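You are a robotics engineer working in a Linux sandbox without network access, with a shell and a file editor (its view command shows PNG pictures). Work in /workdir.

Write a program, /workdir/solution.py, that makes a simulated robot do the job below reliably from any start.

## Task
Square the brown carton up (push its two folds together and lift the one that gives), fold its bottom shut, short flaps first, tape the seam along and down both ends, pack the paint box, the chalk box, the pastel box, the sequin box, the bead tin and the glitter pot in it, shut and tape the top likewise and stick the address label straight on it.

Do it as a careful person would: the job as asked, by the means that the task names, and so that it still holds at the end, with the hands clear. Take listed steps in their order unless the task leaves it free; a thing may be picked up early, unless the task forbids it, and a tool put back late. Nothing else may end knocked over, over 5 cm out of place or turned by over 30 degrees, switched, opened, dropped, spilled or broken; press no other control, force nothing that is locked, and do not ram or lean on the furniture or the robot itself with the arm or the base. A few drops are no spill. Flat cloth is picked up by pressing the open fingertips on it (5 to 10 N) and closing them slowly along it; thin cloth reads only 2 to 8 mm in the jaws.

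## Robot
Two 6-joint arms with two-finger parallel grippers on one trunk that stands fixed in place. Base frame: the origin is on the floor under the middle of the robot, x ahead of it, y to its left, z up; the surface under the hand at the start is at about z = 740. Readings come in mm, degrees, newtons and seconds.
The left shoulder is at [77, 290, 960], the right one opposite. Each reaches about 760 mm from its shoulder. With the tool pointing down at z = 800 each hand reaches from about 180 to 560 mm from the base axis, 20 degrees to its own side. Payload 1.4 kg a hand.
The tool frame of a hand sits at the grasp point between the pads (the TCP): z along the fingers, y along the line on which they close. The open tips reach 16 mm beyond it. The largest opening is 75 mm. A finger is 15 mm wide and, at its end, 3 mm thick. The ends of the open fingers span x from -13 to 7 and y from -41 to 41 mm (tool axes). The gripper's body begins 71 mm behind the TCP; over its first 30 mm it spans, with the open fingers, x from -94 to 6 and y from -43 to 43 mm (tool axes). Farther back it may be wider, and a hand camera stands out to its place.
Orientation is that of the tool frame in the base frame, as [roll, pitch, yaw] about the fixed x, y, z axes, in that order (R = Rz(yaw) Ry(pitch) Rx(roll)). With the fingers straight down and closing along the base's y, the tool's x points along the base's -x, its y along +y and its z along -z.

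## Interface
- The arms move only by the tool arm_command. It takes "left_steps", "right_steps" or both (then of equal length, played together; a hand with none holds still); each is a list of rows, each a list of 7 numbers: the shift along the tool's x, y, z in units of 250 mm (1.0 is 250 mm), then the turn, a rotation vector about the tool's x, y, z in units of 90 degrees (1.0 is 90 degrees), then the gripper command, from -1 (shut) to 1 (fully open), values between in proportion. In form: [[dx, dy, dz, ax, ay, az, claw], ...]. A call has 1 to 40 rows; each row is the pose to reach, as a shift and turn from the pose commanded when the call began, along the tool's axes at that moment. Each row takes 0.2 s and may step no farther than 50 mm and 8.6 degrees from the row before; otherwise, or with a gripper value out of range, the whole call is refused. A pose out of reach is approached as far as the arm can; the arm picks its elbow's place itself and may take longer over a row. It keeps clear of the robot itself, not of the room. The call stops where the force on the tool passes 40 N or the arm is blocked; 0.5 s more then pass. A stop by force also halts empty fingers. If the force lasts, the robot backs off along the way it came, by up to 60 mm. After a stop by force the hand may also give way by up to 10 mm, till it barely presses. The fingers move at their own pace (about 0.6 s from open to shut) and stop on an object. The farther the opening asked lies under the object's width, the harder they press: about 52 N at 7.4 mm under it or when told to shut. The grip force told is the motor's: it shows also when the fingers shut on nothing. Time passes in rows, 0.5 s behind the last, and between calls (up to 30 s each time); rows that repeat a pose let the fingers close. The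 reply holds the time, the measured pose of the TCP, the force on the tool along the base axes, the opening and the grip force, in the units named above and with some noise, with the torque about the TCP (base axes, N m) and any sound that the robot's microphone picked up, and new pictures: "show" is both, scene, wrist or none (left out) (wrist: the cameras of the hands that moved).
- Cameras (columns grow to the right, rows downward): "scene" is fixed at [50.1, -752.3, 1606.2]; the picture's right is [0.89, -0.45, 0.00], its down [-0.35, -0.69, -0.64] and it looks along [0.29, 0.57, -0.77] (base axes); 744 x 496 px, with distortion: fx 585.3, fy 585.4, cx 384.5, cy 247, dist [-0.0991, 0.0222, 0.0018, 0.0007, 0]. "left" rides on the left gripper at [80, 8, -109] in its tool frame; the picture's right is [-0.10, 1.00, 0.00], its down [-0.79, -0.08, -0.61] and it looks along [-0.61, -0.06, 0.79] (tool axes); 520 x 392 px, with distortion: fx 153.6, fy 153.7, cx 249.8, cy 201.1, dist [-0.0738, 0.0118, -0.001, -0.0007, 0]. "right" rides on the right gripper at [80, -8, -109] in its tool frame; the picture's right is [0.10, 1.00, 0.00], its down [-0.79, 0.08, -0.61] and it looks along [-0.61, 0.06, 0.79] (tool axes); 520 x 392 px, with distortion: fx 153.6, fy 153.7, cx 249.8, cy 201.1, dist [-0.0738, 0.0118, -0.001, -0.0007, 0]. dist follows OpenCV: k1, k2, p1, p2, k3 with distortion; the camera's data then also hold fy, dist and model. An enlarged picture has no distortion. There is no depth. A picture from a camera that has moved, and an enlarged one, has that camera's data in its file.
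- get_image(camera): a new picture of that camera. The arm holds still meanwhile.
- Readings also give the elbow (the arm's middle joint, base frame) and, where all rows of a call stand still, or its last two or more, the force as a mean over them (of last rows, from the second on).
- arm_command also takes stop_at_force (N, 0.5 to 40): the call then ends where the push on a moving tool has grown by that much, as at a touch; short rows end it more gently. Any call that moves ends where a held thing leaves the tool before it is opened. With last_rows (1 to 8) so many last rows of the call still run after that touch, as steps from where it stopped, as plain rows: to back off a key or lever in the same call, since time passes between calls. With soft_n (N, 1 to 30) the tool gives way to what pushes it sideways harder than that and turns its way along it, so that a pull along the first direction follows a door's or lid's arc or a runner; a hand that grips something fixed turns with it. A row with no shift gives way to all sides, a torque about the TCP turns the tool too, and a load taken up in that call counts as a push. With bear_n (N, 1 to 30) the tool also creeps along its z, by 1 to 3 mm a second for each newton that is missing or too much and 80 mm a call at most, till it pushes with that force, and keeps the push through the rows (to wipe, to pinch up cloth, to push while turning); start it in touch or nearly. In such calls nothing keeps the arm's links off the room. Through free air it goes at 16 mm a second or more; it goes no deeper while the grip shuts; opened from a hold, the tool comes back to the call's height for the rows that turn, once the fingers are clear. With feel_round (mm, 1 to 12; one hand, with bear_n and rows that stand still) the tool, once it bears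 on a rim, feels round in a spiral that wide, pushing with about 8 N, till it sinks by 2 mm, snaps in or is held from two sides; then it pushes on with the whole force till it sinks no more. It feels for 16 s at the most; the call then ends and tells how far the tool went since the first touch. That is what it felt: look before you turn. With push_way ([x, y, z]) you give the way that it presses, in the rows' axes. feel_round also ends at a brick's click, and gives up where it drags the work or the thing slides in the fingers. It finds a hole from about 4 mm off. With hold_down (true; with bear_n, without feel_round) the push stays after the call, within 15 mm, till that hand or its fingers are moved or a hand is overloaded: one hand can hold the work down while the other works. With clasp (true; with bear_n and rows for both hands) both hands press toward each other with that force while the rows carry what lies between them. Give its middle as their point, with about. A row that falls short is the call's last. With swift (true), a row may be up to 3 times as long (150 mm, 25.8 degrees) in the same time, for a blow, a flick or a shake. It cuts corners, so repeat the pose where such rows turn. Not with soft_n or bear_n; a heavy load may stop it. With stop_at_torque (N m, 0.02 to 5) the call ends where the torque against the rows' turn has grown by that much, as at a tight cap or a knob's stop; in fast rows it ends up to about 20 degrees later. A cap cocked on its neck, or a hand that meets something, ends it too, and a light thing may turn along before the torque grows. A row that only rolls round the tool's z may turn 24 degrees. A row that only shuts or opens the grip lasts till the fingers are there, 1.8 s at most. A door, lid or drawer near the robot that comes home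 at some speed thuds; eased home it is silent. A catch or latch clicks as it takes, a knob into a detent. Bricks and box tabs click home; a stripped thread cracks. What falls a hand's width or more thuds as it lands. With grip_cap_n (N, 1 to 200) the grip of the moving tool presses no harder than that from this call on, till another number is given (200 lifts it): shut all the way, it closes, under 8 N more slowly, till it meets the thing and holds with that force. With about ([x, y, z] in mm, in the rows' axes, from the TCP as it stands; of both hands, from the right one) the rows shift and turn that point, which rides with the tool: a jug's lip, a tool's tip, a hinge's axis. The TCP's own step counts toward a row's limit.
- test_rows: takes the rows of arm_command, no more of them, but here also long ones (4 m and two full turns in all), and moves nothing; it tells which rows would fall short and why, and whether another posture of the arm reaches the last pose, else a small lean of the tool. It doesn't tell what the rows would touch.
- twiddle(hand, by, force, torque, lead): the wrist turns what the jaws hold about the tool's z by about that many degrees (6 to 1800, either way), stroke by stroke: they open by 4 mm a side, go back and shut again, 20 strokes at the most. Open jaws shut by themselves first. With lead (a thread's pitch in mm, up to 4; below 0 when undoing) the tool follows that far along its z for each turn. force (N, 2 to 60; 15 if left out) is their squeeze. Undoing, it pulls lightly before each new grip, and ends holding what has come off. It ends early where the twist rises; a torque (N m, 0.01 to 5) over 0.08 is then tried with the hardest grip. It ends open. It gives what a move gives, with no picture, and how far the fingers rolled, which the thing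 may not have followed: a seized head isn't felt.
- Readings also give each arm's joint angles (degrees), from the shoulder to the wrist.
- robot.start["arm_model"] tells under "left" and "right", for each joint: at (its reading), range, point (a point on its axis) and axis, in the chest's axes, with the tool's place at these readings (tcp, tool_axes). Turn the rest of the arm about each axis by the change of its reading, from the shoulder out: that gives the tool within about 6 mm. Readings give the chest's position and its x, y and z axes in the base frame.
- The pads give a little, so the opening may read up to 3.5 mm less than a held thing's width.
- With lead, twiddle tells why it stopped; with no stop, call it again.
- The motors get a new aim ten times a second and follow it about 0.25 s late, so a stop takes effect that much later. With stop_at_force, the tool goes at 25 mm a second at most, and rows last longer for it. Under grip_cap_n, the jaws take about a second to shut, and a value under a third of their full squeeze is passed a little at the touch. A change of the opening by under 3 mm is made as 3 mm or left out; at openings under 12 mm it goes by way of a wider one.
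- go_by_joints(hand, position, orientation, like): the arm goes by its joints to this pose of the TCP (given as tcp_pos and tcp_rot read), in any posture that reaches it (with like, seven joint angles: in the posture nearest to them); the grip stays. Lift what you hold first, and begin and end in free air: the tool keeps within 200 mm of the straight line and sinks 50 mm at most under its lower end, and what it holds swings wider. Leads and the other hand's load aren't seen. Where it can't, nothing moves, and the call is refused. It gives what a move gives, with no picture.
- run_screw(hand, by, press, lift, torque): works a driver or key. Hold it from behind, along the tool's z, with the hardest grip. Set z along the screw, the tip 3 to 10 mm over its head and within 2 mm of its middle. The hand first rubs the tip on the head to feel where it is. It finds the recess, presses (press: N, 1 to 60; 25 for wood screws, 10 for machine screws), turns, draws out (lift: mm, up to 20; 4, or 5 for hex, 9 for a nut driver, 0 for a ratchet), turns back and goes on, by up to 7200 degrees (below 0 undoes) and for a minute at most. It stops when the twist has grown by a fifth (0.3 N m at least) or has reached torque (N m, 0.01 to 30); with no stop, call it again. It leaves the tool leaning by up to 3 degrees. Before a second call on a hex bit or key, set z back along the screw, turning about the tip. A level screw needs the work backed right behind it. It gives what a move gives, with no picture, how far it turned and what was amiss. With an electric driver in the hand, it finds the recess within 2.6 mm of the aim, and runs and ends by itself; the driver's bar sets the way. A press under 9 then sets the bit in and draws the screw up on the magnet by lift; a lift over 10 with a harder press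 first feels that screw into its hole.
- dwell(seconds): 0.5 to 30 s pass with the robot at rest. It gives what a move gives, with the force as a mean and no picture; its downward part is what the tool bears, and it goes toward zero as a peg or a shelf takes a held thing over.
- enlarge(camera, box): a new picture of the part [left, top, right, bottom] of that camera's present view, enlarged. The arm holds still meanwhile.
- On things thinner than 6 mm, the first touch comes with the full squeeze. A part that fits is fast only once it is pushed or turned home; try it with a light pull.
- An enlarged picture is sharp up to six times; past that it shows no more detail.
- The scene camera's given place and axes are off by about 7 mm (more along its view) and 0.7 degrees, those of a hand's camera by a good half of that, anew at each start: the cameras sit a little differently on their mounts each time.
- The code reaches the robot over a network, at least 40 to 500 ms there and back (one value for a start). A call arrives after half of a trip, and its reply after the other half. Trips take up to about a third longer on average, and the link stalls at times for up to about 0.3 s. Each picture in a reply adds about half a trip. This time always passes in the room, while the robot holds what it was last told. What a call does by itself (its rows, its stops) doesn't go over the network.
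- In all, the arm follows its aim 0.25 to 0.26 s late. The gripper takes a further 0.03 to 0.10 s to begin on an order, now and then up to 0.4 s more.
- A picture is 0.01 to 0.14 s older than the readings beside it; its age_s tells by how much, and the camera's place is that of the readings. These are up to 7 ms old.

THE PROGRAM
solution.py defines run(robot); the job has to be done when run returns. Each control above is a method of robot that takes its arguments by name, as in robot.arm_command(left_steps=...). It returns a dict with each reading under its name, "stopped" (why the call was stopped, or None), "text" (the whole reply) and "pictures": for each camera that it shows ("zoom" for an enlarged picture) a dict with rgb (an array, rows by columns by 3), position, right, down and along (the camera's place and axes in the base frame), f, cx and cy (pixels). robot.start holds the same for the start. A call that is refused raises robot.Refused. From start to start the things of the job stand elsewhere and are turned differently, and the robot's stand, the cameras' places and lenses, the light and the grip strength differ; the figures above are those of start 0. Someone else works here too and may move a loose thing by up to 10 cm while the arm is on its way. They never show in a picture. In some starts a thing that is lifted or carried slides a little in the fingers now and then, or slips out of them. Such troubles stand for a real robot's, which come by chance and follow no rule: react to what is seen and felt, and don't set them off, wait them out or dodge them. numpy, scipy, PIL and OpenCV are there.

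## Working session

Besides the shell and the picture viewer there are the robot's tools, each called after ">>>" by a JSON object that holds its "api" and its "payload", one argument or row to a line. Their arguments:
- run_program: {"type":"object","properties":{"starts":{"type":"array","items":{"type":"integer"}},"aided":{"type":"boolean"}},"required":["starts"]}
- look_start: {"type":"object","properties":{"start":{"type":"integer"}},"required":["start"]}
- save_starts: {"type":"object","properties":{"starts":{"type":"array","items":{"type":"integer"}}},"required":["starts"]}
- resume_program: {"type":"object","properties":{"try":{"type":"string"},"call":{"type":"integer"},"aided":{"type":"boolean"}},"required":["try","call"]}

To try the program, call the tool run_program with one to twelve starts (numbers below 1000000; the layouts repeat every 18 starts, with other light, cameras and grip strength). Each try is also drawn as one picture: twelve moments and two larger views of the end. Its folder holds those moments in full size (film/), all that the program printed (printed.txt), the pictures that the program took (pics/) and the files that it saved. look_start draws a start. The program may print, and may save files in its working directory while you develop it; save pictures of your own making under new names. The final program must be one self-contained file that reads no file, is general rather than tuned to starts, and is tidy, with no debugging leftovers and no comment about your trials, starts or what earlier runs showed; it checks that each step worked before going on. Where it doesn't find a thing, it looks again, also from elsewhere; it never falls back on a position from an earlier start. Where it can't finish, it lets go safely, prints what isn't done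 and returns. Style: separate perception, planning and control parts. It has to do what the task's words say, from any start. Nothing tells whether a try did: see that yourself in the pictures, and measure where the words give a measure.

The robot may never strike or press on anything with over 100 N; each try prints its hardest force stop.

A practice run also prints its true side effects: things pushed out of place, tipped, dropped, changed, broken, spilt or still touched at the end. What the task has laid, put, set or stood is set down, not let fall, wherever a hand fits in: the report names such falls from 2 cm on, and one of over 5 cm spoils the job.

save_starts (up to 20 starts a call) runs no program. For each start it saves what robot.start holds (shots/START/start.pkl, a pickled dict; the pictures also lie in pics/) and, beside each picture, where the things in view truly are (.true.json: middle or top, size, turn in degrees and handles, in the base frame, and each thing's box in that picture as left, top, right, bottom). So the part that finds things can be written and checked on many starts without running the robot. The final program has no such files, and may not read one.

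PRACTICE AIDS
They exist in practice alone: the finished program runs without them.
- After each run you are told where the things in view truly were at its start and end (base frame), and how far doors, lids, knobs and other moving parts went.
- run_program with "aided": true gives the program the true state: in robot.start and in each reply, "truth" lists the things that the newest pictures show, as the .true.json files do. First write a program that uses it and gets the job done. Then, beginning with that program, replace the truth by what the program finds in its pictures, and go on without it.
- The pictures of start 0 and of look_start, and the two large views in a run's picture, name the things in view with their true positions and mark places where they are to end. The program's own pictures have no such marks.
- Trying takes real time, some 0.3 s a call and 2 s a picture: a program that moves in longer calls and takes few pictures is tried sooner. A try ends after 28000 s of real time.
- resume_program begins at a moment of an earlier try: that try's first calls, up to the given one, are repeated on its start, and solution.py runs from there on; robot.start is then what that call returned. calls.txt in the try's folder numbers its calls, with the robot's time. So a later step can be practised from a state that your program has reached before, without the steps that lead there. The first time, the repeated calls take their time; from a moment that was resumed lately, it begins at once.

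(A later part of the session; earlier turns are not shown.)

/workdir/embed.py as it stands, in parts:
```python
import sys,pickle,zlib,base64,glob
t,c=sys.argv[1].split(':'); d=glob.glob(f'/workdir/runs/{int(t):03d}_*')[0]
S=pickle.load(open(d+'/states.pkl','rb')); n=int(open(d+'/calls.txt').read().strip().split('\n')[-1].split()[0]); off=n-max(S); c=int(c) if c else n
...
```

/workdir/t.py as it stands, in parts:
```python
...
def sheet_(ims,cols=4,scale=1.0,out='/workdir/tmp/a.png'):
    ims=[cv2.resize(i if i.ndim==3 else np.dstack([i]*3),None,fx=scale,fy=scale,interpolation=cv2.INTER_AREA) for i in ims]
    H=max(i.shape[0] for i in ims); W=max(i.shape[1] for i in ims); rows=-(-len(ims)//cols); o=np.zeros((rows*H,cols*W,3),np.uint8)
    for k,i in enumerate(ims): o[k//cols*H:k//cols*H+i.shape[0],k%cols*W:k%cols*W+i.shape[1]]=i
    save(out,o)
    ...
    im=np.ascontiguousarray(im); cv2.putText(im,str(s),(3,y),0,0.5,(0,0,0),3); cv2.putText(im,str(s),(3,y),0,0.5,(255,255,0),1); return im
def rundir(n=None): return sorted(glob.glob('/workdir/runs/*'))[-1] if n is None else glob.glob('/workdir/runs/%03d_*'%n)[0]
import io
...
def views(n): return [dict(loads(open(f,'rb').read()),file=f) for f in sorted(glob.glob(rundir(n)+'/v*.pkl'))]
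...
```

>>> {"api": "run_program", "payload": {
  "starts": [0,1,2,3,4,5,6,7,8],
  "aided": true
}}

```text
start 0: the program ran to its end; ended at 33 s after 17 calls; force stops 0; side effects: none; picture: runs/047_start0/film.png
truly, at the start (base frame, mm): brown carton middle [262.0, -102.0, 742.0], turned -89.0 degrees; paint box middle [388.0, 121.0, 754.0], turned -3.0 degrees; brown carton inside top [218.0, -103.0, 828.0], turned -89.0 degrees; chalk box middle [224.0, 132.0, 751.0], turned 129.0 degrees; pastel box middle [233.0, 252.0, 750.0], turned 140.0 degrees; sequin box middle [472.0, 220.0, 752.0], turned -160.0 degrees; bead tin middle [609.0, 114.0, 752.0], turned 107.0 degrees; glitter pot middle [499.0, 135.0, 756.0], turned 63.0 degrees; address label middle [602.0, -460.0, 815.0], turned -83.0 degrees; brown carton left top flap middle [351.0, -65.0, 749.0], turned to 0.0 degrees (shut 90.0, open 0.0); brown carton left wall middle [261.0, -67.0, 749.0], turned to 2.0 degrees (shut 90.0, open 0.0); brown carton front top flap middle [356.0, -100.0, 742.0], turned to 0.0 degrees (shut 90.0, open 0.0); brown carton left bottom flap middle [171.0, -69.0, 749.0], turned to 0.0 degrees (shut 90.0, open 0.0); brown carton front bottom flap middle [168.0, -105.0, 742.0], turned to 0.0 degrees (shut 90.0, open 0.0); brown carton back top flap middle [360.0, -270.0, 752.0], turned to 0.0 degrees (shut 90.0, open 0.0); brown carton back wall middle [266.0, -272.0, 752.0], turned to 178.0 degrees (shut 90.0, open 0.0)
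truly, at the end (base frame, mm): brown carton middle [262.0, -102.0, 742.0], turned -89.0 degrees; paint box middle [388.0, 121.0, 754.0], turned -3.0 degrees; brown carton inside top [218.0, -103.0, 828.0], turned -89.0 degrees; chalk box middle [224.0, 132.0, 751.0], turned 129.0 degrees; pastel box middle [233.0, 252.0, 750.0], turned 140.0 degrees; sequin box middle [472.0, 220.0, 752.0], turned -160.0 degrees; bead tin middle [609.0, 114.0, 752.0], turned 107.0 degrees; glitter pot middle [499.0, 135.0, 756.0], turned 63.0 degrees; address label middle [602.0, -460.0, 815.0], turned -83.0 degrees; wooden gift tray middle [250.0, 480.0, 755.0], turned -90.0 degrees; brown carton right wall middle [267.0, -307.0, 745.0], turned to 2.0 degrees (shut 90.0, open 0.0); red tape gun middle [350.0, -508.0, 769.0], turned 13.0 degrees; brown carton back wall middle [266.0, -272.0, 752.0], turned to 178.0 degrees (shut 90.0, open 0.0); brown carton right top flap middle [357.0, -305.0, 745.0], turned to -0.0 degrees (shut 90.0, open 0.0); brown carton back top flap middle [360.0, -270.0, 752.0], turned to 0.0 degrees (shut 90.0, open 0.0); brown carton right bottom flap middle [177.0, -309.0, 745.0], turned to -0.0 degrees (shut 90.0, open 0.0)
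truly, parts that move: brown carton left top flap turns from 90 (shut) to 0 (open) degrees: 0 at the start, 0 to 0 on the way, 0 at the end; brown carton left wall turns from 90 (shut) to 0 (open) degrees: 2 at the start, 2 to 2 on the way, 2 at the end; brown carton front top flap turns from 90 (shut) to 0 (open) degrees: 0 at the start, 0 to 0 on the way, 0 at the end; brown carton left bottom flap turns from 90 (shut) to 0 (open) degrees: 0 at the start, 0 to 0 on the way, 0 at the end; brown carton front bottom flap turns from 90 (shut) to 0 (open) degrees: 0 at the start, 0 to 0 on the way, 0 at the end; brown carton back top flap turns from 90 (shut) to 0 (open) degrees: 0 at the start, 0 to 0 on the way, 0 at the end; brown carton back wall turns from 90 (shut) to 0 (open) degrees: 178 at the start, 178 to 178 on the way, 178 at the end; brown carton back bottom flap turns from 90 (shut) to 0 (open) degrees: 0 at the start, 0 to 0 on the way, 0 at the end

start 1: the program ran to its end; ended at 33 s after 17 calls; force stops 0; side effects: none; picture: runs/047_start1/film.png
truly, at the start (base frame, mm): paint box middle [375.0, 103.0, 754.0], turned 100.0 degrees; brown carton inside top [352.0, -80.0, 829.0], turned -95.0 degrees; chalk box middle [485.0, 208.0, 751.0], turned 10.0 degrees; pastel box middle [291.0, 223.0, 750.0], turned 163.0 degrees; sequin box middle [646.0, 139.0, 752.0], turned 13.0 degrees; bead tin middle [484.0, 107.0, 752.0], turned -22.0 degrees; glitter pot middle [263.0, 132.0, 756.0], turned 42.0 degrees; address label middle [642.0, -438.0, 815.0], turned -98.0 degrees; brown carton back wall middle [383.0, -253.0, 752.0], turned to 178.0 degrees (shut 90.0, open 0.0); brown carton back bottom flap middle [289.0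, -246.0, 752.0], turned to 0.0 degrees (shut 90.0, open 0.0); brown carton right wall middle [380.0, -289.0, 745.0], turned to 2.0 degrees (shut 90.0, open 0.0); brown carton right bottom flap middle [290.0, -281.0, 745.0], turned to -0.0 degrees (shut 90.0, open 0.0); brown carton front bottom flap middle [303.0, -76.0, 742.0], turned to 0.0 degrees (shut 90.0, open 0.0); brown carton back top flap middle [476.0, -261.0, 752.0], turned to 0.0 degrees (shut 90.0, open 0.0); brown carton left wall middle [400.0, -49.0, 749.0], turned to 2.0 degrees (shut 90.0, open 0.0); brown carton left bottom flap middle [310.0, -42.0, 749.0], turned to 0.0 degrees (shut 90.0, open 0.0)
truly, at the end (base frame, mm): brown carton middle [397.0, -84.0, 742.0], turned -95.0 degrees; paint box middle [375.0, 103.0, 754.0], turned 100.0 degrees; brown carton inside top [352.0, -80.0, 829.0], turned -95.0 degrees; chalk box middle [485.0, 208.0, 751.0], turned 10.0 degrees; pastel box middle [291.0, 223.0, 750.0], turned 163.0 degrees; sequin box middle [646.0, 139.0, 752.0], turned 13.0 degrees; bead tin middle [484.0, 107.0, 752.0], turned -22.0 degrees; glitter pot middle [263.0, 132.0, 756.0], turned 42.0 degrees; address label middle [642.0, -438.0, 815.0], turned -98.0 degrees; red tape gun middle [392.0, -452.0, 769.0], turned 21.0 degrees; brown carton right bottom flap middle [290.0, -281.0, 745.0], turned to -0.0 degrees (shut 90.0, open 0.0); wooden gift tray middle [300.0, 480.0, 755.0], turned -90.0 degrees; brown carton back bottom flap middle [289.0, -246.0, 752.0], turned to 0.0 degrees (shut 90.0, open 0.0); brown carton right wall middle [380.0, -289.0, 745.0], turned to 2.0 degrees (shut 90.0, open 0.0); brown carton back wall middle [383.0, -253.0, 752.0], turned to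 178.0 degrees (shut 90.0, open 0.0); brown carton back top flap middle [476.0, -261.0, 752.0], turned to 0.0 degrees (shut 90.0, open 0.0)
truly, parts that move: brown carton back wall turns from 90 (shut) to 0 (open) degrees: 178 at the start, 178 to 178 on the way, 178 at the end; brown carton back bottom flap turns from 90 (shut) to 0 (open) degrees: 0 at the start, 0 to 0 on the way, 0 at the end; brown carton right wall turns from 90 (shut) to 0 (open) degrees: 2 at the start, 2 to 2 on the way, 2 at the end; brown carton right bottom flap turns from 90 (shut) to 0 (open) degrees: -0 at the start, -0 to -0 on the way, -0 at the end; brown carton front bottom flap turns from 90 (shut) to 0 (open) degrees: 0 at the start, 0 to 0 on the way, 0 at the end; brown carton back top flap turns from 90 (shut) to 0 (open) degrees: 0 at the start, 0 to 0 on the way, 0 at the end; brown carton left wall turns from 90 (shut) to 0 (open) degrees: 2 at the start, 2 to 2 on the way, 2 at the end; brown carton left bottom flap turns from 90 (shut) to 0 (open) degrees: 0 at the start, 0 to 0 on the way, 0 at the end

start 2: the program ran to its end; ended at 38 s after 17 calls; force stops 0; side effects: none; picture: runs/047_start2/film.png
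truly, at the start (base frame, mm): brown carton middle [382.0, -3.0, 742.0], turned -107.0 degrees; paint box middle [491.0, 204.0, 754.0], turned 76.0 degrees; brown carton inside top [339.0, 10.0, 828.0], turned -107.0 degrees; chalk box middle [339.0, 202.0, 751.0], turned -43.0 degrees; pastel box middle [363.0, 325.0, 750.0], turned -98.0 degrees; sequin box middle [547.0, 358.0, 752.0], turned -8.0 degrees; bead tin middle [655.0, 336.0, 752.0], turned -130.0 degrees; glitter pot middle [263.0, 344.0, 756.0], turned 101.0 degrees; address label middle [668.0, -367.0, 815.0], turned -80.0 degrees; brown carton front bottom flap middle [292.0, 24.0, 742.0], turned to 0.0 degrees (shut 90.0, open 0.0); brown carton left bottom flap middle [306.0, 57.0, 749.0], turned to 0.0 degrees (shut 90.0, open 0.0); brown carton back bottom flap middle [243.0, -139.0, 752.0], turned to 0.0 degrees (shut 90.0, open 0.0); brown carton left wall middle [392.0, 31.0, 749.0], turned to 2.0 degrees (shut 90.0, open 0.0); brown carton back wall middle [333.0, -166.0, 752.0], turned to 178.0 degrees (shut 90.0, open 0.0); brown carton right bottom flap middle [237.0, -174.0, 745.0], turned to -0.0 degrees (shut 90.0, open 0.0); brown carton right wall middle [323.0, -200.0, 745.0], turned to 2.0 degrees (shut 90.0, open 0.0)
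truly, at the end (base frame, mm): brown carton middle [382.0, -3.0, 742.0], turned -107.0 degrees; paint box middle [491.0, 204.0, 754.0], turned 76.0 degrees; brown carton inside top [339.0, 10.0, 828.0], turned -107.0 degrees; chalk box middle [339.0, 202.0, 751.0], turned -43.0 degrees; pastel box middle [363.0, 325.0, 750.0], turned -98.0 degrees; sequin box middle [547.0, 358.0, 752.0], turned -8.0 degrees; bead tin middle [655.0, 336.0, 752.0], turned -130.0 degrees; glitter pot middle [263.0, 344.0, 756.0], turned 101.0 degrees; address label middle [668.0, -367.0, 815.0], turned -80.0 degrees; red tape gun middle [443.0, -417.0, 769.0], turned 3.0 degrees; brown carton right wall middle [323.0, -200.0, 745.0], turned to 2.0 degrees (shut 90.0, open 0.0); wooden gift tray middle [299.0, 580.0, 755.0], turned -90.0 degrees; brown carton right top flap middle [409.0, -225.0, 745.0], turned to -0.0 degrees (shut 90.0, open 0.0); brown carton back wall middle [333.0, -166.0, 752.0], turned to 178.0 degrees (shut 90.0, open 0.0); brown carton right bottom flap middle [237.0, -174.0, 745.0], turned to -0.0 degrees (shut 90.0, open 0.0); brown carton back top flap middle [423.0, -193.0, 752.0], turned to 0.0 degrees (shut 90.0, open 0.0)
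truly, parts that move: brown carton front bottom flap turns from 90 (shut) to 0 (open) degrees: 0 at the start, 0 to 0 on the way, 0 at the end; brown carton left bottom flap turns from 90 (shut) to 0 (open) degrees: 0 at the start, 0 to 0 on the way, 0 at the end; brown carton back bottom flap turns from 90 (shut) to 0 (open) degrees: 0 at the start, 0 to 0 on the way, 0 at the end; brown carton left wall turns from 90 (shut) to 0 (open) degrees: 2 at the start, 2 to 2 on the way, 2 at the end; brown carton back wall turns from 90 (shut) to 0 (open) degrees: 178 at the start, 178 to 178 on the way, 178 at the end; brown carton right bottom flap turns from 90 (shut) to 0 (open) degrees: -0 at the start, -0 to -0 on the way, -0 at the end; brown carton right wall turns from 90 (shut) to 0 (open) degrees: 2 at the start, 2 to 2 on the way, 2 at the end; brown carton back top flap turns from 90 (shut) to 0 (open) degrees: 0 at the start, 0 to 0 on the way, 0 at the end

start 3: the program ran to its end; ended at 37 s after 17 calls; force stops 0; side effects: none; picture: runs/047_start3/film.png
truly, at the start (base frame, mm): paint box middle [536.0, 273.0, 754.0], turned 88.0 degrees; brown carton inside top [348.0, 63.0, 828.0], turned -82.0 degrees; chalk box middle [374.0, 247.0, 751.0], turned -2.0 degrees; pastel box middle [426.0, 363.0, 750.0], turned -40.0 degrees; sequin box middle [384.0, 454.0, 752.0], turned -22.0 degrees; bead tin middle [543.0, 376.0, 752.0], turned -118.0 degrees; glitter pot middle [692.0, 393.0, 756.0], turned -40.0 degrees; address label middle [711.0, -349.0, 815.0], turned -59.0 degrees; brown carton back bottom flap middle [323.0, -112.0, 752.0], turned to 0.0 degrees (shut 90.0, open 0.0); brown carton front bottom flap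 middle [299.0, 56.0, 742.0], turned to 0.0 degrees (shut 90.0, open 0.0); brown carton left bottom flap middle [298.0, 91.0, 749.0], turned to 0.0 degrees (shut 90.0, open 0.0); brown carton right bottom flap middle [332.0, -147.0, 745.0], turned to -0.0 degrees (shut 90.0, open 0.0); brown carton back wall middle [416.0, -99.0, 752.0], turned to 178.0 degrees (shut 90.0, open 0.0); brown carton left wall middle [387.0, 104.0, 749.0], turned to 2.0 degrees (shut 90.0, open 0.0); brown carton back top flap middle [509.0, -86.0, 752.0], turned to 0.0 degrees (shut 90.0, open 0.0); brown carton front top flap middle [485.0, 82.0, 742.0], turned to 0.0 degrees (shut 90.0, open 0.0)
truly, at the end (base frame, mm): brown carton middle [392.0, 69.0, 742.0], turned -82.0 degrees; paint box middle [536.0, 273.0, 754.0], turned 88.0 degrees; brown carton inside top [348.0, 63.0, 828.0], turned -82.0 degrees; chalk box middle [374.0, 247.0, 751.0], turned -2.0 degrees; pastel box middle [426.0, 363.0, 750.0], turned -40.0 degrees; sequin box middle [384.0, 454.0, 752.0], turned -22.0 degrees; bead tin middle [543.0, 376.0, 752.0], turned -118.0 degrees; glitter pot middle [692.0, 393.0, 756.0], turned -40.0 degrees; address label middle [711.0, -349.0, 815.0], turned -59.0 degrees; red tape gun middle [434.0, -377.0, 769.0], turned 8.0 degrees; brown carton right bottom flap middle [332.0, -147.0, 745.0], turned to -0.0 degrees (shut 90.0, open 0.0); brown carton back bottom flap middle [323.0, -112.0, 752.0], turned to 0.0 degrees (shut 90.0, open 0.0); wooden gift tray middle [349.0, 630.0, 755.0], turned -90.0 degrees; brown carton left bottom flap middle [298.0, 91.0, 749.0], turned to 0.0 degrees (shut 90.0, open 0.0); brown carton left wall middle [387.0, 104.0, 749.0],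 turned to 2.0 degrees (shut 90.0, open 0.0); brown carton back wall middle [416.0, -99.0, 752.0], turned to 178.0 degrees (shut 90.0, open 0.0)
truly, parts that move: brown carton back bottom flap turns from 90 (shut) to 0 (open) degrees: 0 at the start, 0 to 0 on the way, 0 at the end; brown carton front bottom flap turns from 90 (shut) to 0 (open) degrees: 0 at the start, 0 to 0 on the way, 0 at the end; brown carton left bottom flap turns from 90 (shut) to 0 (open) degrees: 0 at the start, 0 to 0 on the way, 0 at the end; brown carton right bottom flap turns from 90 (shut) to 0 (open) degrees: -0 at the start, -0 to -0 on the way, -0 at the end; brown carton back wall turns from 90 (shut) to 0 (open) degrees: 178 at the start, 178 to 178 on the way, 178 at the end; brown carton left wall turns from 90 (shut) to 0 (open) degrees: 2 at the start, 2 to 2 on the way, 2 at the end; brown carton back top flap turns from 90 (shut) to 0 (open) degrees: 0 at the start, 0 to 0 on the way, 0 at the end; brown carton front top flap turns from 90 (shut) to 0 (open) degrees: 0 at the start, 0 to 0 on the way, 0 at the end

start 4: the program ran to its end; ended at 34 s after 17 calls; force stops 0; side effects: none; picture: runs/047_start4/film.png
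truly, at the start (base frame, mm): brown carton middle [441.0, -61.0, 742.0], turned -110.0 degrees; paint box middle [465.0, 187.0, 754.0], turned 158.0 degrees; brown carton inside top [400.0, -45.0, 828.0], turned -110.0 degrees; chalk box middle [345.0, 187.0, 751.0], turned -102.0 degrees; pastel box middle [447.0, 299.0, 750.0], turned -51.0 degrees; sequin box middle [589.0, 113.0, 752.0], turned 129.0 degrees; bead tin middle [569.0, 216.0, 752.0], turned -116.0 degrees; glitter pot middle [677.0, 190.0, 756.0], turned 167.0 degrees; address label middle [681.0, -525.0, 815.0], turned -95.0 degrees; wooden gift tray middle [350.0, 480.0, 755.0], turned -90.0 degrees; round tape measure middle [394.0, 658.0, 752.0], turned 90.0 degrees; brown carton back bottom flap middle [294.0, -187.0, 752.0], turned to 0.0 degrees (shut 90.0, open 0.0); ribbon roll middle [220.0, 658.0, 753.0], turned 90.0 degrees; needle case middle [451.0, 658.0, 763.0], turned 90.0 degrees; brown carton right bottom flap middle [285.0, -221.0, 745.0], turned to -0.0 degrees (shut 90.0, open 0.0); brown carton back wall middle [382.0, -220.0, 752.0], turned to 178.0 degrees (shut 90.0, open 0.0)
truly, at the end (base frame, mm): brown carton middle [441.0, -61.0, 742.0], turned -110.0 degrees; paint box middle [465.0, 187.0, 754.0], turned 158.0 degrees; brown carton inside top [400.0, -45.0, 828.0], turned -110.0 degrees; chalk box middle [345.0, 187.0, 751.0], turned -102.0 degrees; pastel box middle [447.0, 299.0, 750.0], turned -51.0 degrees; sequin box middle [589.0, 113.0, 752.0], turned 129.0 degrees; bead tin middle [569.0, 216.0, 752.0], turned -116.0 degrees; glitter pot middle [677.0, 190.0, 756.0], turned 167.0 degrees; address label middle [681.0, -525.0, 815.0], turned -95.0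 degrees; wooden gift tray middle [350.0, 480.0, 755.0], turned -90.0 degrees; brown carton right wall middle [369.0, -253.0, 745.0], turned to 2.0 degrees (shut 90.0, open 0.0); brown carton right bottom flap middle [285.0, -221.0, 745.0], turned to -0.0 degrees (shut 90.0, open 0.0); red tape gun middle [446.0, -473.0, 769.0], turned 23.0 degrees; brown carton back wall middle [382.0, -220.0, 752.0], turned to 178.0 degrees (shut 90.0, open 0.0); brown carton back bottom flap middle [294.0, -187.0, 752.0], turned to 0.0 degrees (shut 90.0, open 0.0); brown carton right top flap middle [454.0, -284.0, 745.0], turned to -0.0 degrees (shut 90.0, open 0.0)
truly, parts that move: brown carton back bottom flap turns from 90 (shut) to 0 (open) degrees: 0 at the start, 0 to 0 on the way, 0 at the end; brown carton right bottom flap turns from 90 (shut) to 0 (open) degrees: -0 at the start, -0 to -0 on the way, -0 at the end; brown carton back wall turns from 90 (shut) to 0 (open) degrees: 178 at the start, 178 to 178 on the way, 178 at the end; brown carton front bottom flap turns from 90 (shut) to 0 (open) degrees: 0 at the start, 0 to 0 on the way, 0 at the end; brown carton left bottom flap turns from 90 (shut) to 0 (open) degrees: 0 at the start, 0 to 0 on the way, 0 at the end; brown carton right wall turns from 90 (shut) to 0 (open) degrees: 2 at the start, 2 to 2 on the way, 2 at the end; brown carton left wall turns from 90 (shut) to 0 (open) degrees: 2 at the start, 2 to 2 on the way, 2 at the end; brown carton back top flap turns from 90 (shut) to 0 (open) degrees: 0 at the start, 0 to 0 on the way, 0 at the end

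start 5: the program ran to its end; ended at 34 s after 17 calls; force stops 0; side effects: none; picture: runs/047_start5/film.png
truly, at the start (base frame, mm): brown carton middle [363.0, 83.0, 742.0], turned -77.0 degrees; paint box middle [436.0, 311.0, 754.0], turned -36.0 degrees; brown carton inside top [320.0, 72.0, 828.0], turned -77.0 degrees; chalk box middle [295.0, 313.0, 751.0], turned -25.0 degrees; pastel box middle [286.0, 460.0, 750.0], turned 119.0 degrees; sequin box middle [571.0, 346.0, 752.0], turned 66.0 degrees; bead tin middle [640.0, 448.0, 752.0], turned 24.0 degrees; glitter pot middle [396.0, 424.0, 756.0], turned 9.0 degrees; address label middle [650.0, -284.0, 815.0], turned -123.0 degrees; brown carton front bottom flap middle [272.0, 61.0, 742.0], turned to 0.0 degrees (shut 90.0, open 0.0); brown carton left bottom flap middle [268.0, 96.0, 749.0], turned to 0.0 degrees (shut 90.0, open 0.0); brown carton left wall middle [355.0, 117.0, 749.0], turned to 2.0 degrees (shut 90.0, open 0.0); brown carton back bottom flap middle [311.0, -104.0, 752.0], turned to 0.0 degrees (shut 90.0, open 0.0); brown carton back wall middle [402.0, -83.0, 752.0], turned to 178.0 degrees (shut 90.0, open 0.0); brown carton right bottom flap middle [323.0, -138.0, 745.0], turned to -0.0 degrees (shut 90.0, open 0.0); brown carton right wall middle [410.0, -117.0, 745.0], turned to 2.0 degrees (shut 90.0, open 0.0)
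truly, at the end (base frame, mm): brown carton middle [363.0, 83.0, 742.0], turned -77.0 degrees; paint box middle [436.0, 311.0, 754.0], turned -36.0 degrees; brown carton inside top [320.0, 72.0, 828.0], turned -77.0 degrees; chalk box middle [295.0, 313.0, 751.0], turned -25.0 degrees; pastel box middle [286.0, 460.0, 750.0], turned 119.0 degrees; sequin box middle [571.0, 346.0, 752.0], turned 66.0 degrees; bead tin middle [640.0, 448.0, 752.0], turned 24.0 degrees; glitter pot middle [396.0, 424.0, 756.0], turned 9.0 degrees; address label middle [650.0, -284.0, 815.0], turned -123.0 degrees; red tape gun middle [397.0, -307.0, 769.0], turned -2.0 degrees; brown carton left wall middle [355.0, 117.0, 749.0], turned to 2.0 degrees (shut 90.0, open 0.0); brown carton right bottom flap middle [323.0, -138.0, 745.0], turned to -0.0 degrees (shut 90.0, open 0.0); brown carton left bottom flap middle [268.0, 96.0, 749.0], turned to 0.0 degrees (shut 90.0, open 0.0); brown carton left top flap middle [443.0, 137.0, 749.0], turned to 0.0 degrees (shut 90.0, open 0.0); brown carton back bottom flap middle [311.0, -104.0, 752.0], turned to 0.0 degrees (shut 90.0, open 0.0); wooden gift tray middle [300.0, 680.0, 755.0], turned -90.0 degrees
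truly, parts that move: brown carton front bottom flap turns from 90 (shut) to 0 (open) degrees: 0 at the start, 0 to 0 on the way, 0 at the end; brown carton left bottom flap turns from 90 (shut) to 0 (open) degrees: 0 at the start, 0 to 0 on the way, 0 at the end; brown carton left wall turns from 90 (shut) to 0 (open) degrees: 2 at the start, 2 to 2 on the way, 2 at the end; brown carton back bottom flap turns from 90 (shut) to 0 (open) degrees: 0 at the start, 0 to 0 on the way, 0 at the end; brown carton back wall turns from 90 (shut) to 0 (open) degrees: 178 at the start, 178 to 178 on the way, 178 at the end; brown carton right bottom flap turns from 90 (shut) to 0 (open) degrees: -0 at the start, -0 to -0 on the way, -0 at the end; brown carton right wall turns from 90 (shut) to 0 (open) degrees: 2 at the start, 2 to 2 on the way, 2 at the end; brown carton left top flap turns from 90 (shut) to 0 (open) degrees: 0 at the start, 0 to 0 on the way, 0 at the end

start 6: the program ran to its end; ended at 33 s after 17 calls; force stops 0; side effects: none; picture: runs/047_start6/film.png
truly, at the start (base frame, mm): brown carton middle [317.0, 112.0, 742.0], turned -75.0 degrees; paint box middle [396.0, 354.0, 754.0], turned -171.0 degrees; brown carton inside top [274.0, 100.0, 828.0], turned -75.0 degrees; chalk box middle [263.0, 326.0, 751.0], turned 122.0 degrees; pastel box middle [283.0, 449.0, 750.0], turned -75.0 degrees; sequin box middle [511.0, 255.0, 752.0], turned 106.0 degrees; bead tin middle [515.0, 368.0, 752.0], turned 46.0 degrees; glitter pot middle [539.0, 454.0, 756.0], turned -83.0 degrees; address label middle [684.0, -284.0, 815.0], turned -91.0 degrees; brown carton back bottom flap middle [270.0, -77.0, 752.0], turned to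 0.0 degrees (shut 90.0, open 0.0); brown carton back wall middle [361.0, -52.0, 752.0], turned to 178.0 degrees (shut 90.0, open 0.0); brown carton front bottom flap middle [227.0, 87.0, 742.0], turned to 0.0 degrees (shut 90.0, open 0.0); brown carton left bottom flap middle [221.0, 122.0, 749.0], turned to 0.0 degrees (shut 90.0, open 0.0); brown carton left wall middle [308.0, 146.0, 749.0], turned to 2.0 degrees (shut 90.0, open 0.0); brown carton back top flap middle [452.0, -28.0, 752.0], turned to 0.0 degrees (shut 90.0, open 0.0); brown carton front top flap middle [408.0, 136.0, 742.0], turned to 0.0 degrees (shut 90.0, open 0.0)
truly, at the end (base frame, mm): brown carton middle [317.0, 112.0, 742.0], turned -75.0 degrees; paint box middle [396.0, 354.0, 754.0], turned -171.0 degrees; brown carton inside top [274.0, 100.0, 828.0], turned -75.0 degrees; chalk box middle [263.0, 326.0, 751.0], turned 122.0 degrees; pastel box middle [283.0, 449.0, 750.0], turned -75.0 degrees; sequin box middle [511.0, 255.0, 752.0], turned 106.0 degrees; bead tin middle [515.0, 368.0, 752.0], turned 46.0 degrees; glitter pot middle [539.0, 454.0, 756.0], turned -83.0 degrees; address label middle [684.0, -284.0, 815.0], turned -91.0 degrees; red tape gun middle [407.0, -289.0, 769.0], turned 23.0 degrees; brown carton left wall middle [308.0, 146.0, 749.0], turned to 2.0 degrees (shut 90.0, open 0.0); brown carton left top flap middle [395.0, 169.0, 749.0], turned to 0.0 degrees (shut 90.0, open 0.0); brown carton left bottom flap middle [221.0, 122.0, 749.0], turned to 0.0 degrees (shut 90.0, open 0.0); brown carton right bottom flap middle [283.0, -110.0, 745.0], turned to -0.0 degrees (shut 90.0, open 0.0); brown carton front top flap middle [408.0, 136.0, 742.0], turned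 to 0.0 degrees (shut 90.0, open 0.0); brown carton back bottom flap middle [270.0, -77.0, 752.0], turned to 0.0 degrees (shut 90.0, open 0.0)
truly, parts that move: brown carton back bottom flap turns from 90 (shut) to 0 (open) degrees: 0 at the start, 0 to 0 on the way, 0 at the end; brown carton back wall turns from 90 (shut) to 0 (open) degrees: 178 at the start, 178 to 178 on the way, 178 at the end; brown carton front bottom flap turns from 90 (shut) to 0 (open) degrees: 0 at the start, 0 to 0 on the way, 0 at the end; brown carton left bottom flap turns from 90 (shut) to 0 (open) degrees: 0 at the start, 0 to 0 on the way, 0 at the end; brown carton left wall turns from 90 (shut) to 0 (open) degrees: 2 at the start, 2 to 2 on the way, 2 at the end; brown carton back top flap turns from 90 (shut) to 0 (open) degrees: 0 at the start, 0 to 0 on the way, 0 at the end; brown carton front top flap turns from 90 (shut) to 0 (open) degrees: 0 at the start, 0 to 0 on the way, 0 at the end; brown carton left top flap turns from 90 (shut) to 0 (open) degrees: 0 at the start, 0 to 0 on the way, 0 at the end

start 7: the program ran to its end; ended at 32 s after 17 calls; force stops 0; side effects: none; picture: runs/047_start7/film.png
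truly, at the start (base frame, mm): brown carton middle [470.0, -42.0, 742.0], turned -87.0 degrees; paint box middle [556.0, 174.0, 754.0], turned -70.0 degrees; brown carton inside top [425.0, -45.0, 828.0], turned -87.0 degrees; chalk box middle [367.0, 170.0, 751.0], turned -1.0 degrees; pastel box middle [470.0, 276.0, 750.0], turned 9.0 degrees; sequin box middle [727.0, 240.0, 752.0], turned -93.0 degrees; bead tin middle [591.0, 287.0, 752.0], turned -29.0 degrees; glitter pot middle [358.0, 301.0, 756.0], turned -168.0 degrees; address label middle [749.0, -414.0, 815.0], turned -75.0 degrees; brown carton front bottom flap middle [376.0, -47.0, 742.0], turned to 0.0 degrees (shut 90.0, open 0.0); brown carton back bottom flap middle [385.0, -217.0, 752.0], turned to 0.0 degrees (shut 90.0, open 0.0); wooden gift tray middle [399.0, 530.0, 755.0], turned -90.0 degrees; brown carton left bottom flap middle [378.0, -12.0, 749.0], turned to 0.0 degrees (shut 90.0, open 0.0); ribbon roll middle [270.0, 708.0, 753.0], turned 90.0 degrees; brown carton right bottom flap middle [391.0, -252.0, 745.0], turned to -0.0 degrees (shut 90.0, open 0.0); brown carton back wall middle [479.0, -212.0, 752.0], turned to 178.0 degrees (shut 90.0, open 0.0)
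truly, at the end (base frame, mm): brown carton middle [470.0, -42.0, 742.0], turned -87.0 degrees; paint box middle [556.0, 174.0, 754.0], turned -70.0 degrees; brown carton inside top [425.0, -45.0, 828.0], turned -87.0 degrees; chalk box middle [367.0, 170.0, 751.0], turned -1.0 degrees; pastel box middle [470.0, 276.0, 750.0], turned 9.0 degrees; sequin box middle [727.0, 240.0, 752.0], turned -93.0 degrees; bead tin middle [591.0, 287.0, 752.0], turned -29.0 degrees; glitter pot middle [358.0, 301.0, 756.0], turned -168.0 degrees; address label middle [749.0, -414.0, 815.0], turned -75.0 degrees; brown carton right bottom flap middle [391.0, -252.0, 745.0], turned to -0.0 degrees (shut 90.0, open 0.0); brown carton back bottom flap middle [385.0, -217.0, 752.0], turned to 0.0 degrees (shut 90.0, open 0.0); wooden gift tray middle [399.0, 530.0, 755.0], turned -90.0 degrees; red tape gun middle [513.0, -397.0, 769.0], turned 9.0 degrees; brown carton right wall middle [481.0, -247.0, 745.0], turned to 2.0 degrees (shut 90.0, open 0.0); brown carton back wall middle [479.0, -212.0, 752.0], turned to 178.0 degrees (shut 90.0, open 0.0); ribbon roll middle [270.0, 708.0, 753.0], turned 90.0 degrees
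truly, parts that move: brown carton front bottom flap turns from 90 (shut) to 0 (open) degrees: 0 at the start, 0 to 0 on the way, 0 at the end; brown carton back bottom flap turns from 90 (shut) to 0 (open) degrees: 0 at the start, 0 to 0 on the way, 0 at the end; brown carton left bottom flap turns from 90 (shut) to 0 (open) degrees: 0 at the start, 0 to 0 on the way, 0 at the end; brown carton right bottom flap turns from 90 (shut) to 0 (open) degrees: -0 at the start, -0 to -0 on the way, -0 at the end; brown carton back wall turns from 90 (shut) to 0 (open) degrees: 178 at the start, 178 to 178 on the way, 178 at the end; brown carton left wall turns from 90 (shut) to 0 (open) degrees: 2 at the start, 2 to 2 on the way, 2 at the end; brown carton right wall turns from 90 (shut) to 0 (open) degrees: 2 at the start, 2 to 2 on the way, 2 at the end

start 8: the program ran to its end; ended at 37 s after 17 calls; force stops 0; side effects: none; picture: runs/047_start8/film.png
truly, at the start (base frame, mm): paint box middle [500.0, 355.0, 754.0], turned 68.0 degrees; brown carton inside top [440.0, 50.0, 828.0], turned -79.0 degrees; chalk box middle [375.0, 247.0, 751.0], turned 169.0 degrees; pastel box middle [397.0, 373.0, 750.0], turned -131.0 degrees; sequin box middle [677.0, 294.0, 752.0], turned -21.0 degrees; bead tin middle [630.0, 412.0, 752.0], turned -94.0 degrees; glitter pot middle [584.0, 270.0, 756.0], turned 101.0 degrees; address label middle [723.0, -356.0, 815.0], turned -96.0 degrees; brown carton front bottom flap middle [391.0, 40.0, 742.0], turned to 0.0 degrees (shut 90.0, open 0.0); brown carton left bottom flap middle [388.0, 75.0, 749.0], turned to 0.0 degrees (shut 90.0, open 0.0); brown carton back bottom flap middle [423.0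, -127.0, 752.0], turned to 0.0 degrees (shut 90.0, open 0.0); brown carton left wall middle [477.0, 92.0, 749.0], turned to 2.0 degrees (shut 90.0, open 0.0); brown carton right bottom flap middle [434.0, -160.0, 745.0], turned to -0.0 degrees (shut 90.0, open 0.0); brown carton left top flap middle [565.0, 109.0, 749.0], turned to 0.0 degrees (shut 90.0, open 0.0); brown carton back wall middle [515.0, -109.0, 752.0], turned to 178.0 degrees (shut 90.0, open 0.0); brown carton right wall middle [522.0, -144.0, 745.0], turned to 2.0 degrees (shut 90.0, open 0.0)
truly, at the end (base frame, mm): brown carton middle [483.0, 58.0, 742.0], turned -79.0 degrees; paint box middle [500.0, 355.0, 754.0], turned 68.0 degrees; brown carton inside top [440.0, 50.0, 828.0], turned -79.0 degrees; chalk box middle [375.0, 247.0, 751.0], turned 169.0 degrees; pastel box middle [397.0, 373.0, 750.0], turned -131.0 degrees; sequin box middle [677.0, 294.0, 752.0], turned -21.0 degrees; bead tin middle [630.0, 412.0, 752.0], turned -94.0 degrees; glitter pot middle [584.0, 270.0, 756.0], turned 101.0 degrees; address label middle [723.0, -356.0, 815.0], turned -96.0 degrees; red tape gun middle [495.0, -343.0, 769.0], turned 20.0 degrees; brown carton right bottom flap middle [434.0, -160.0, 745.0], turned to -0.0 degrees (shut 90.0, open 0.0); brown carton back bottom flap middle [423.0, -127.0, 752.0], turned to 0.0 degrees (shut 90.0, open 0.0); wooden gift tray middle [399.0, 630.0, 755.0], turned -90.0 degrees; brown carton left bottom flap middle [388.0, 75.0, 749.0], turned to 0.0 degrees (shut 90.0, open 0.0); brown carton right wall middle [522.0, -144.0, 745.0], turned to 2.0 degrees (shut 90.0, open 0.0)
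truly, parts that move: brown carton front bottom flap turns from 90 (shut) to 0 (open) degrees: 0 at the start, 0 to 0 on the way, 0 at the end; brown carton left bottom flap turns from 90 (shut) to 0 (open) degrees: 0 at the start, 0 to 0 on the way, 0 at the end; brown carton back bottom flap turns from 90 (shut) to 0 (open) degrees: 0 at the start, 0 to 0 on the way, 0 at the end; brown carton left wall turns from 90 (shut) to 0 (open) degrees: 2 at the start, 2 to 2 on the way, 2 at the end; brown carton right bottom flap turns from 90 (shut) to 0 (open) degrees: -0 at the start, -0 to -0 on the way, -0 at the end; brown carton left top flap turns from 90 (shut) to 0 (open) degrees: 0 at the start, 0 to 0 on the way, 0 at the end; brown carton back wall turns from 90 (shut) to 0 (open) degrees: 178 at the start, 178 to 178 on the way, 178 at the end; brown carton right wall turns from 90 (shut) to 0 (open) degrees: 2 at the start, 2 to 2 on the way, 2 at the end
```

```bash
cd /workdir && python3 - <<'E'
s=open('t.py').read()
s=s.replace("glob.glob('/workdir/runs/%03d_*'%n)[0]","glob.glob('/workdir/runs/%03d_start%s'%(n if isinstance(n,tuple) else (n,'*')))[0]")
open('t.py','w').write(s)
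s=open('mk').read()
s=s.replace("d=glob.glob(f'/workdir/runs/{int(t):03d}_*')[0]","t,s=(t+'.*').split('.')[:2]; d=glob.glob(f'/workdir/runs/{int(t):03d}_start{s}')[0]")
open('mk','w').write(s)
E
cat runs/047_start0/dev.txt; grep -h '!' runs/047_*/dev.txt | head; ./py -c "
from t import *
sheet_([v['view'].rgb for s in (0,2,5,8) for v in views((47,s))],5,0.7)"
```

```text
  mv 3 l [ 290.  377. 1028.] err [-0. -3. -2.] 0d F [1. 0. 2.] w [0. 0. 0.] o 75.0
  mv 6 r [ 336. -185. 1122.] err [-3. -2. -3.] 0d F [-1.  0.  0.] w [0. 0. 0.] o 75.0
  mv 8 r [ 252. -163. 1036.] err [ 0. -3.  2.] 1d F [-1. -0. -0.] w [0. 0. 0.] o 75.0
  mv 10 r [ 331. -433. 1022.] err [0. 1. 0.] 0d F [-2.  3. -4.] w [0. 0. 0.] o 75.0
  mv 12 r [ 290. -380. 1028.] err [ 0.  0. -2.] 0d F [-1.  0. -1.] w [0. 0. 0.] o 75.0
  mv 13 l [ 346.  106. 1136.] err [-0. -1. -5.] 1d F [ 0.  0. -0.] w [0. 0. 0.] o 75.0
  mv 15 l [ 309.  274. 1007.] err [ 1. -1. -1.] 1d F [ 1.  0. -1.] w [0. 0. 0.] o 75.0
  mv 17 l [ 290.  381. 1029.] err [-0.  1. -1.] 0d F [-0. -1. -1.] w [0. 0. 0.] o 75.0
== end call 17 t 33 real 30 views 5
```

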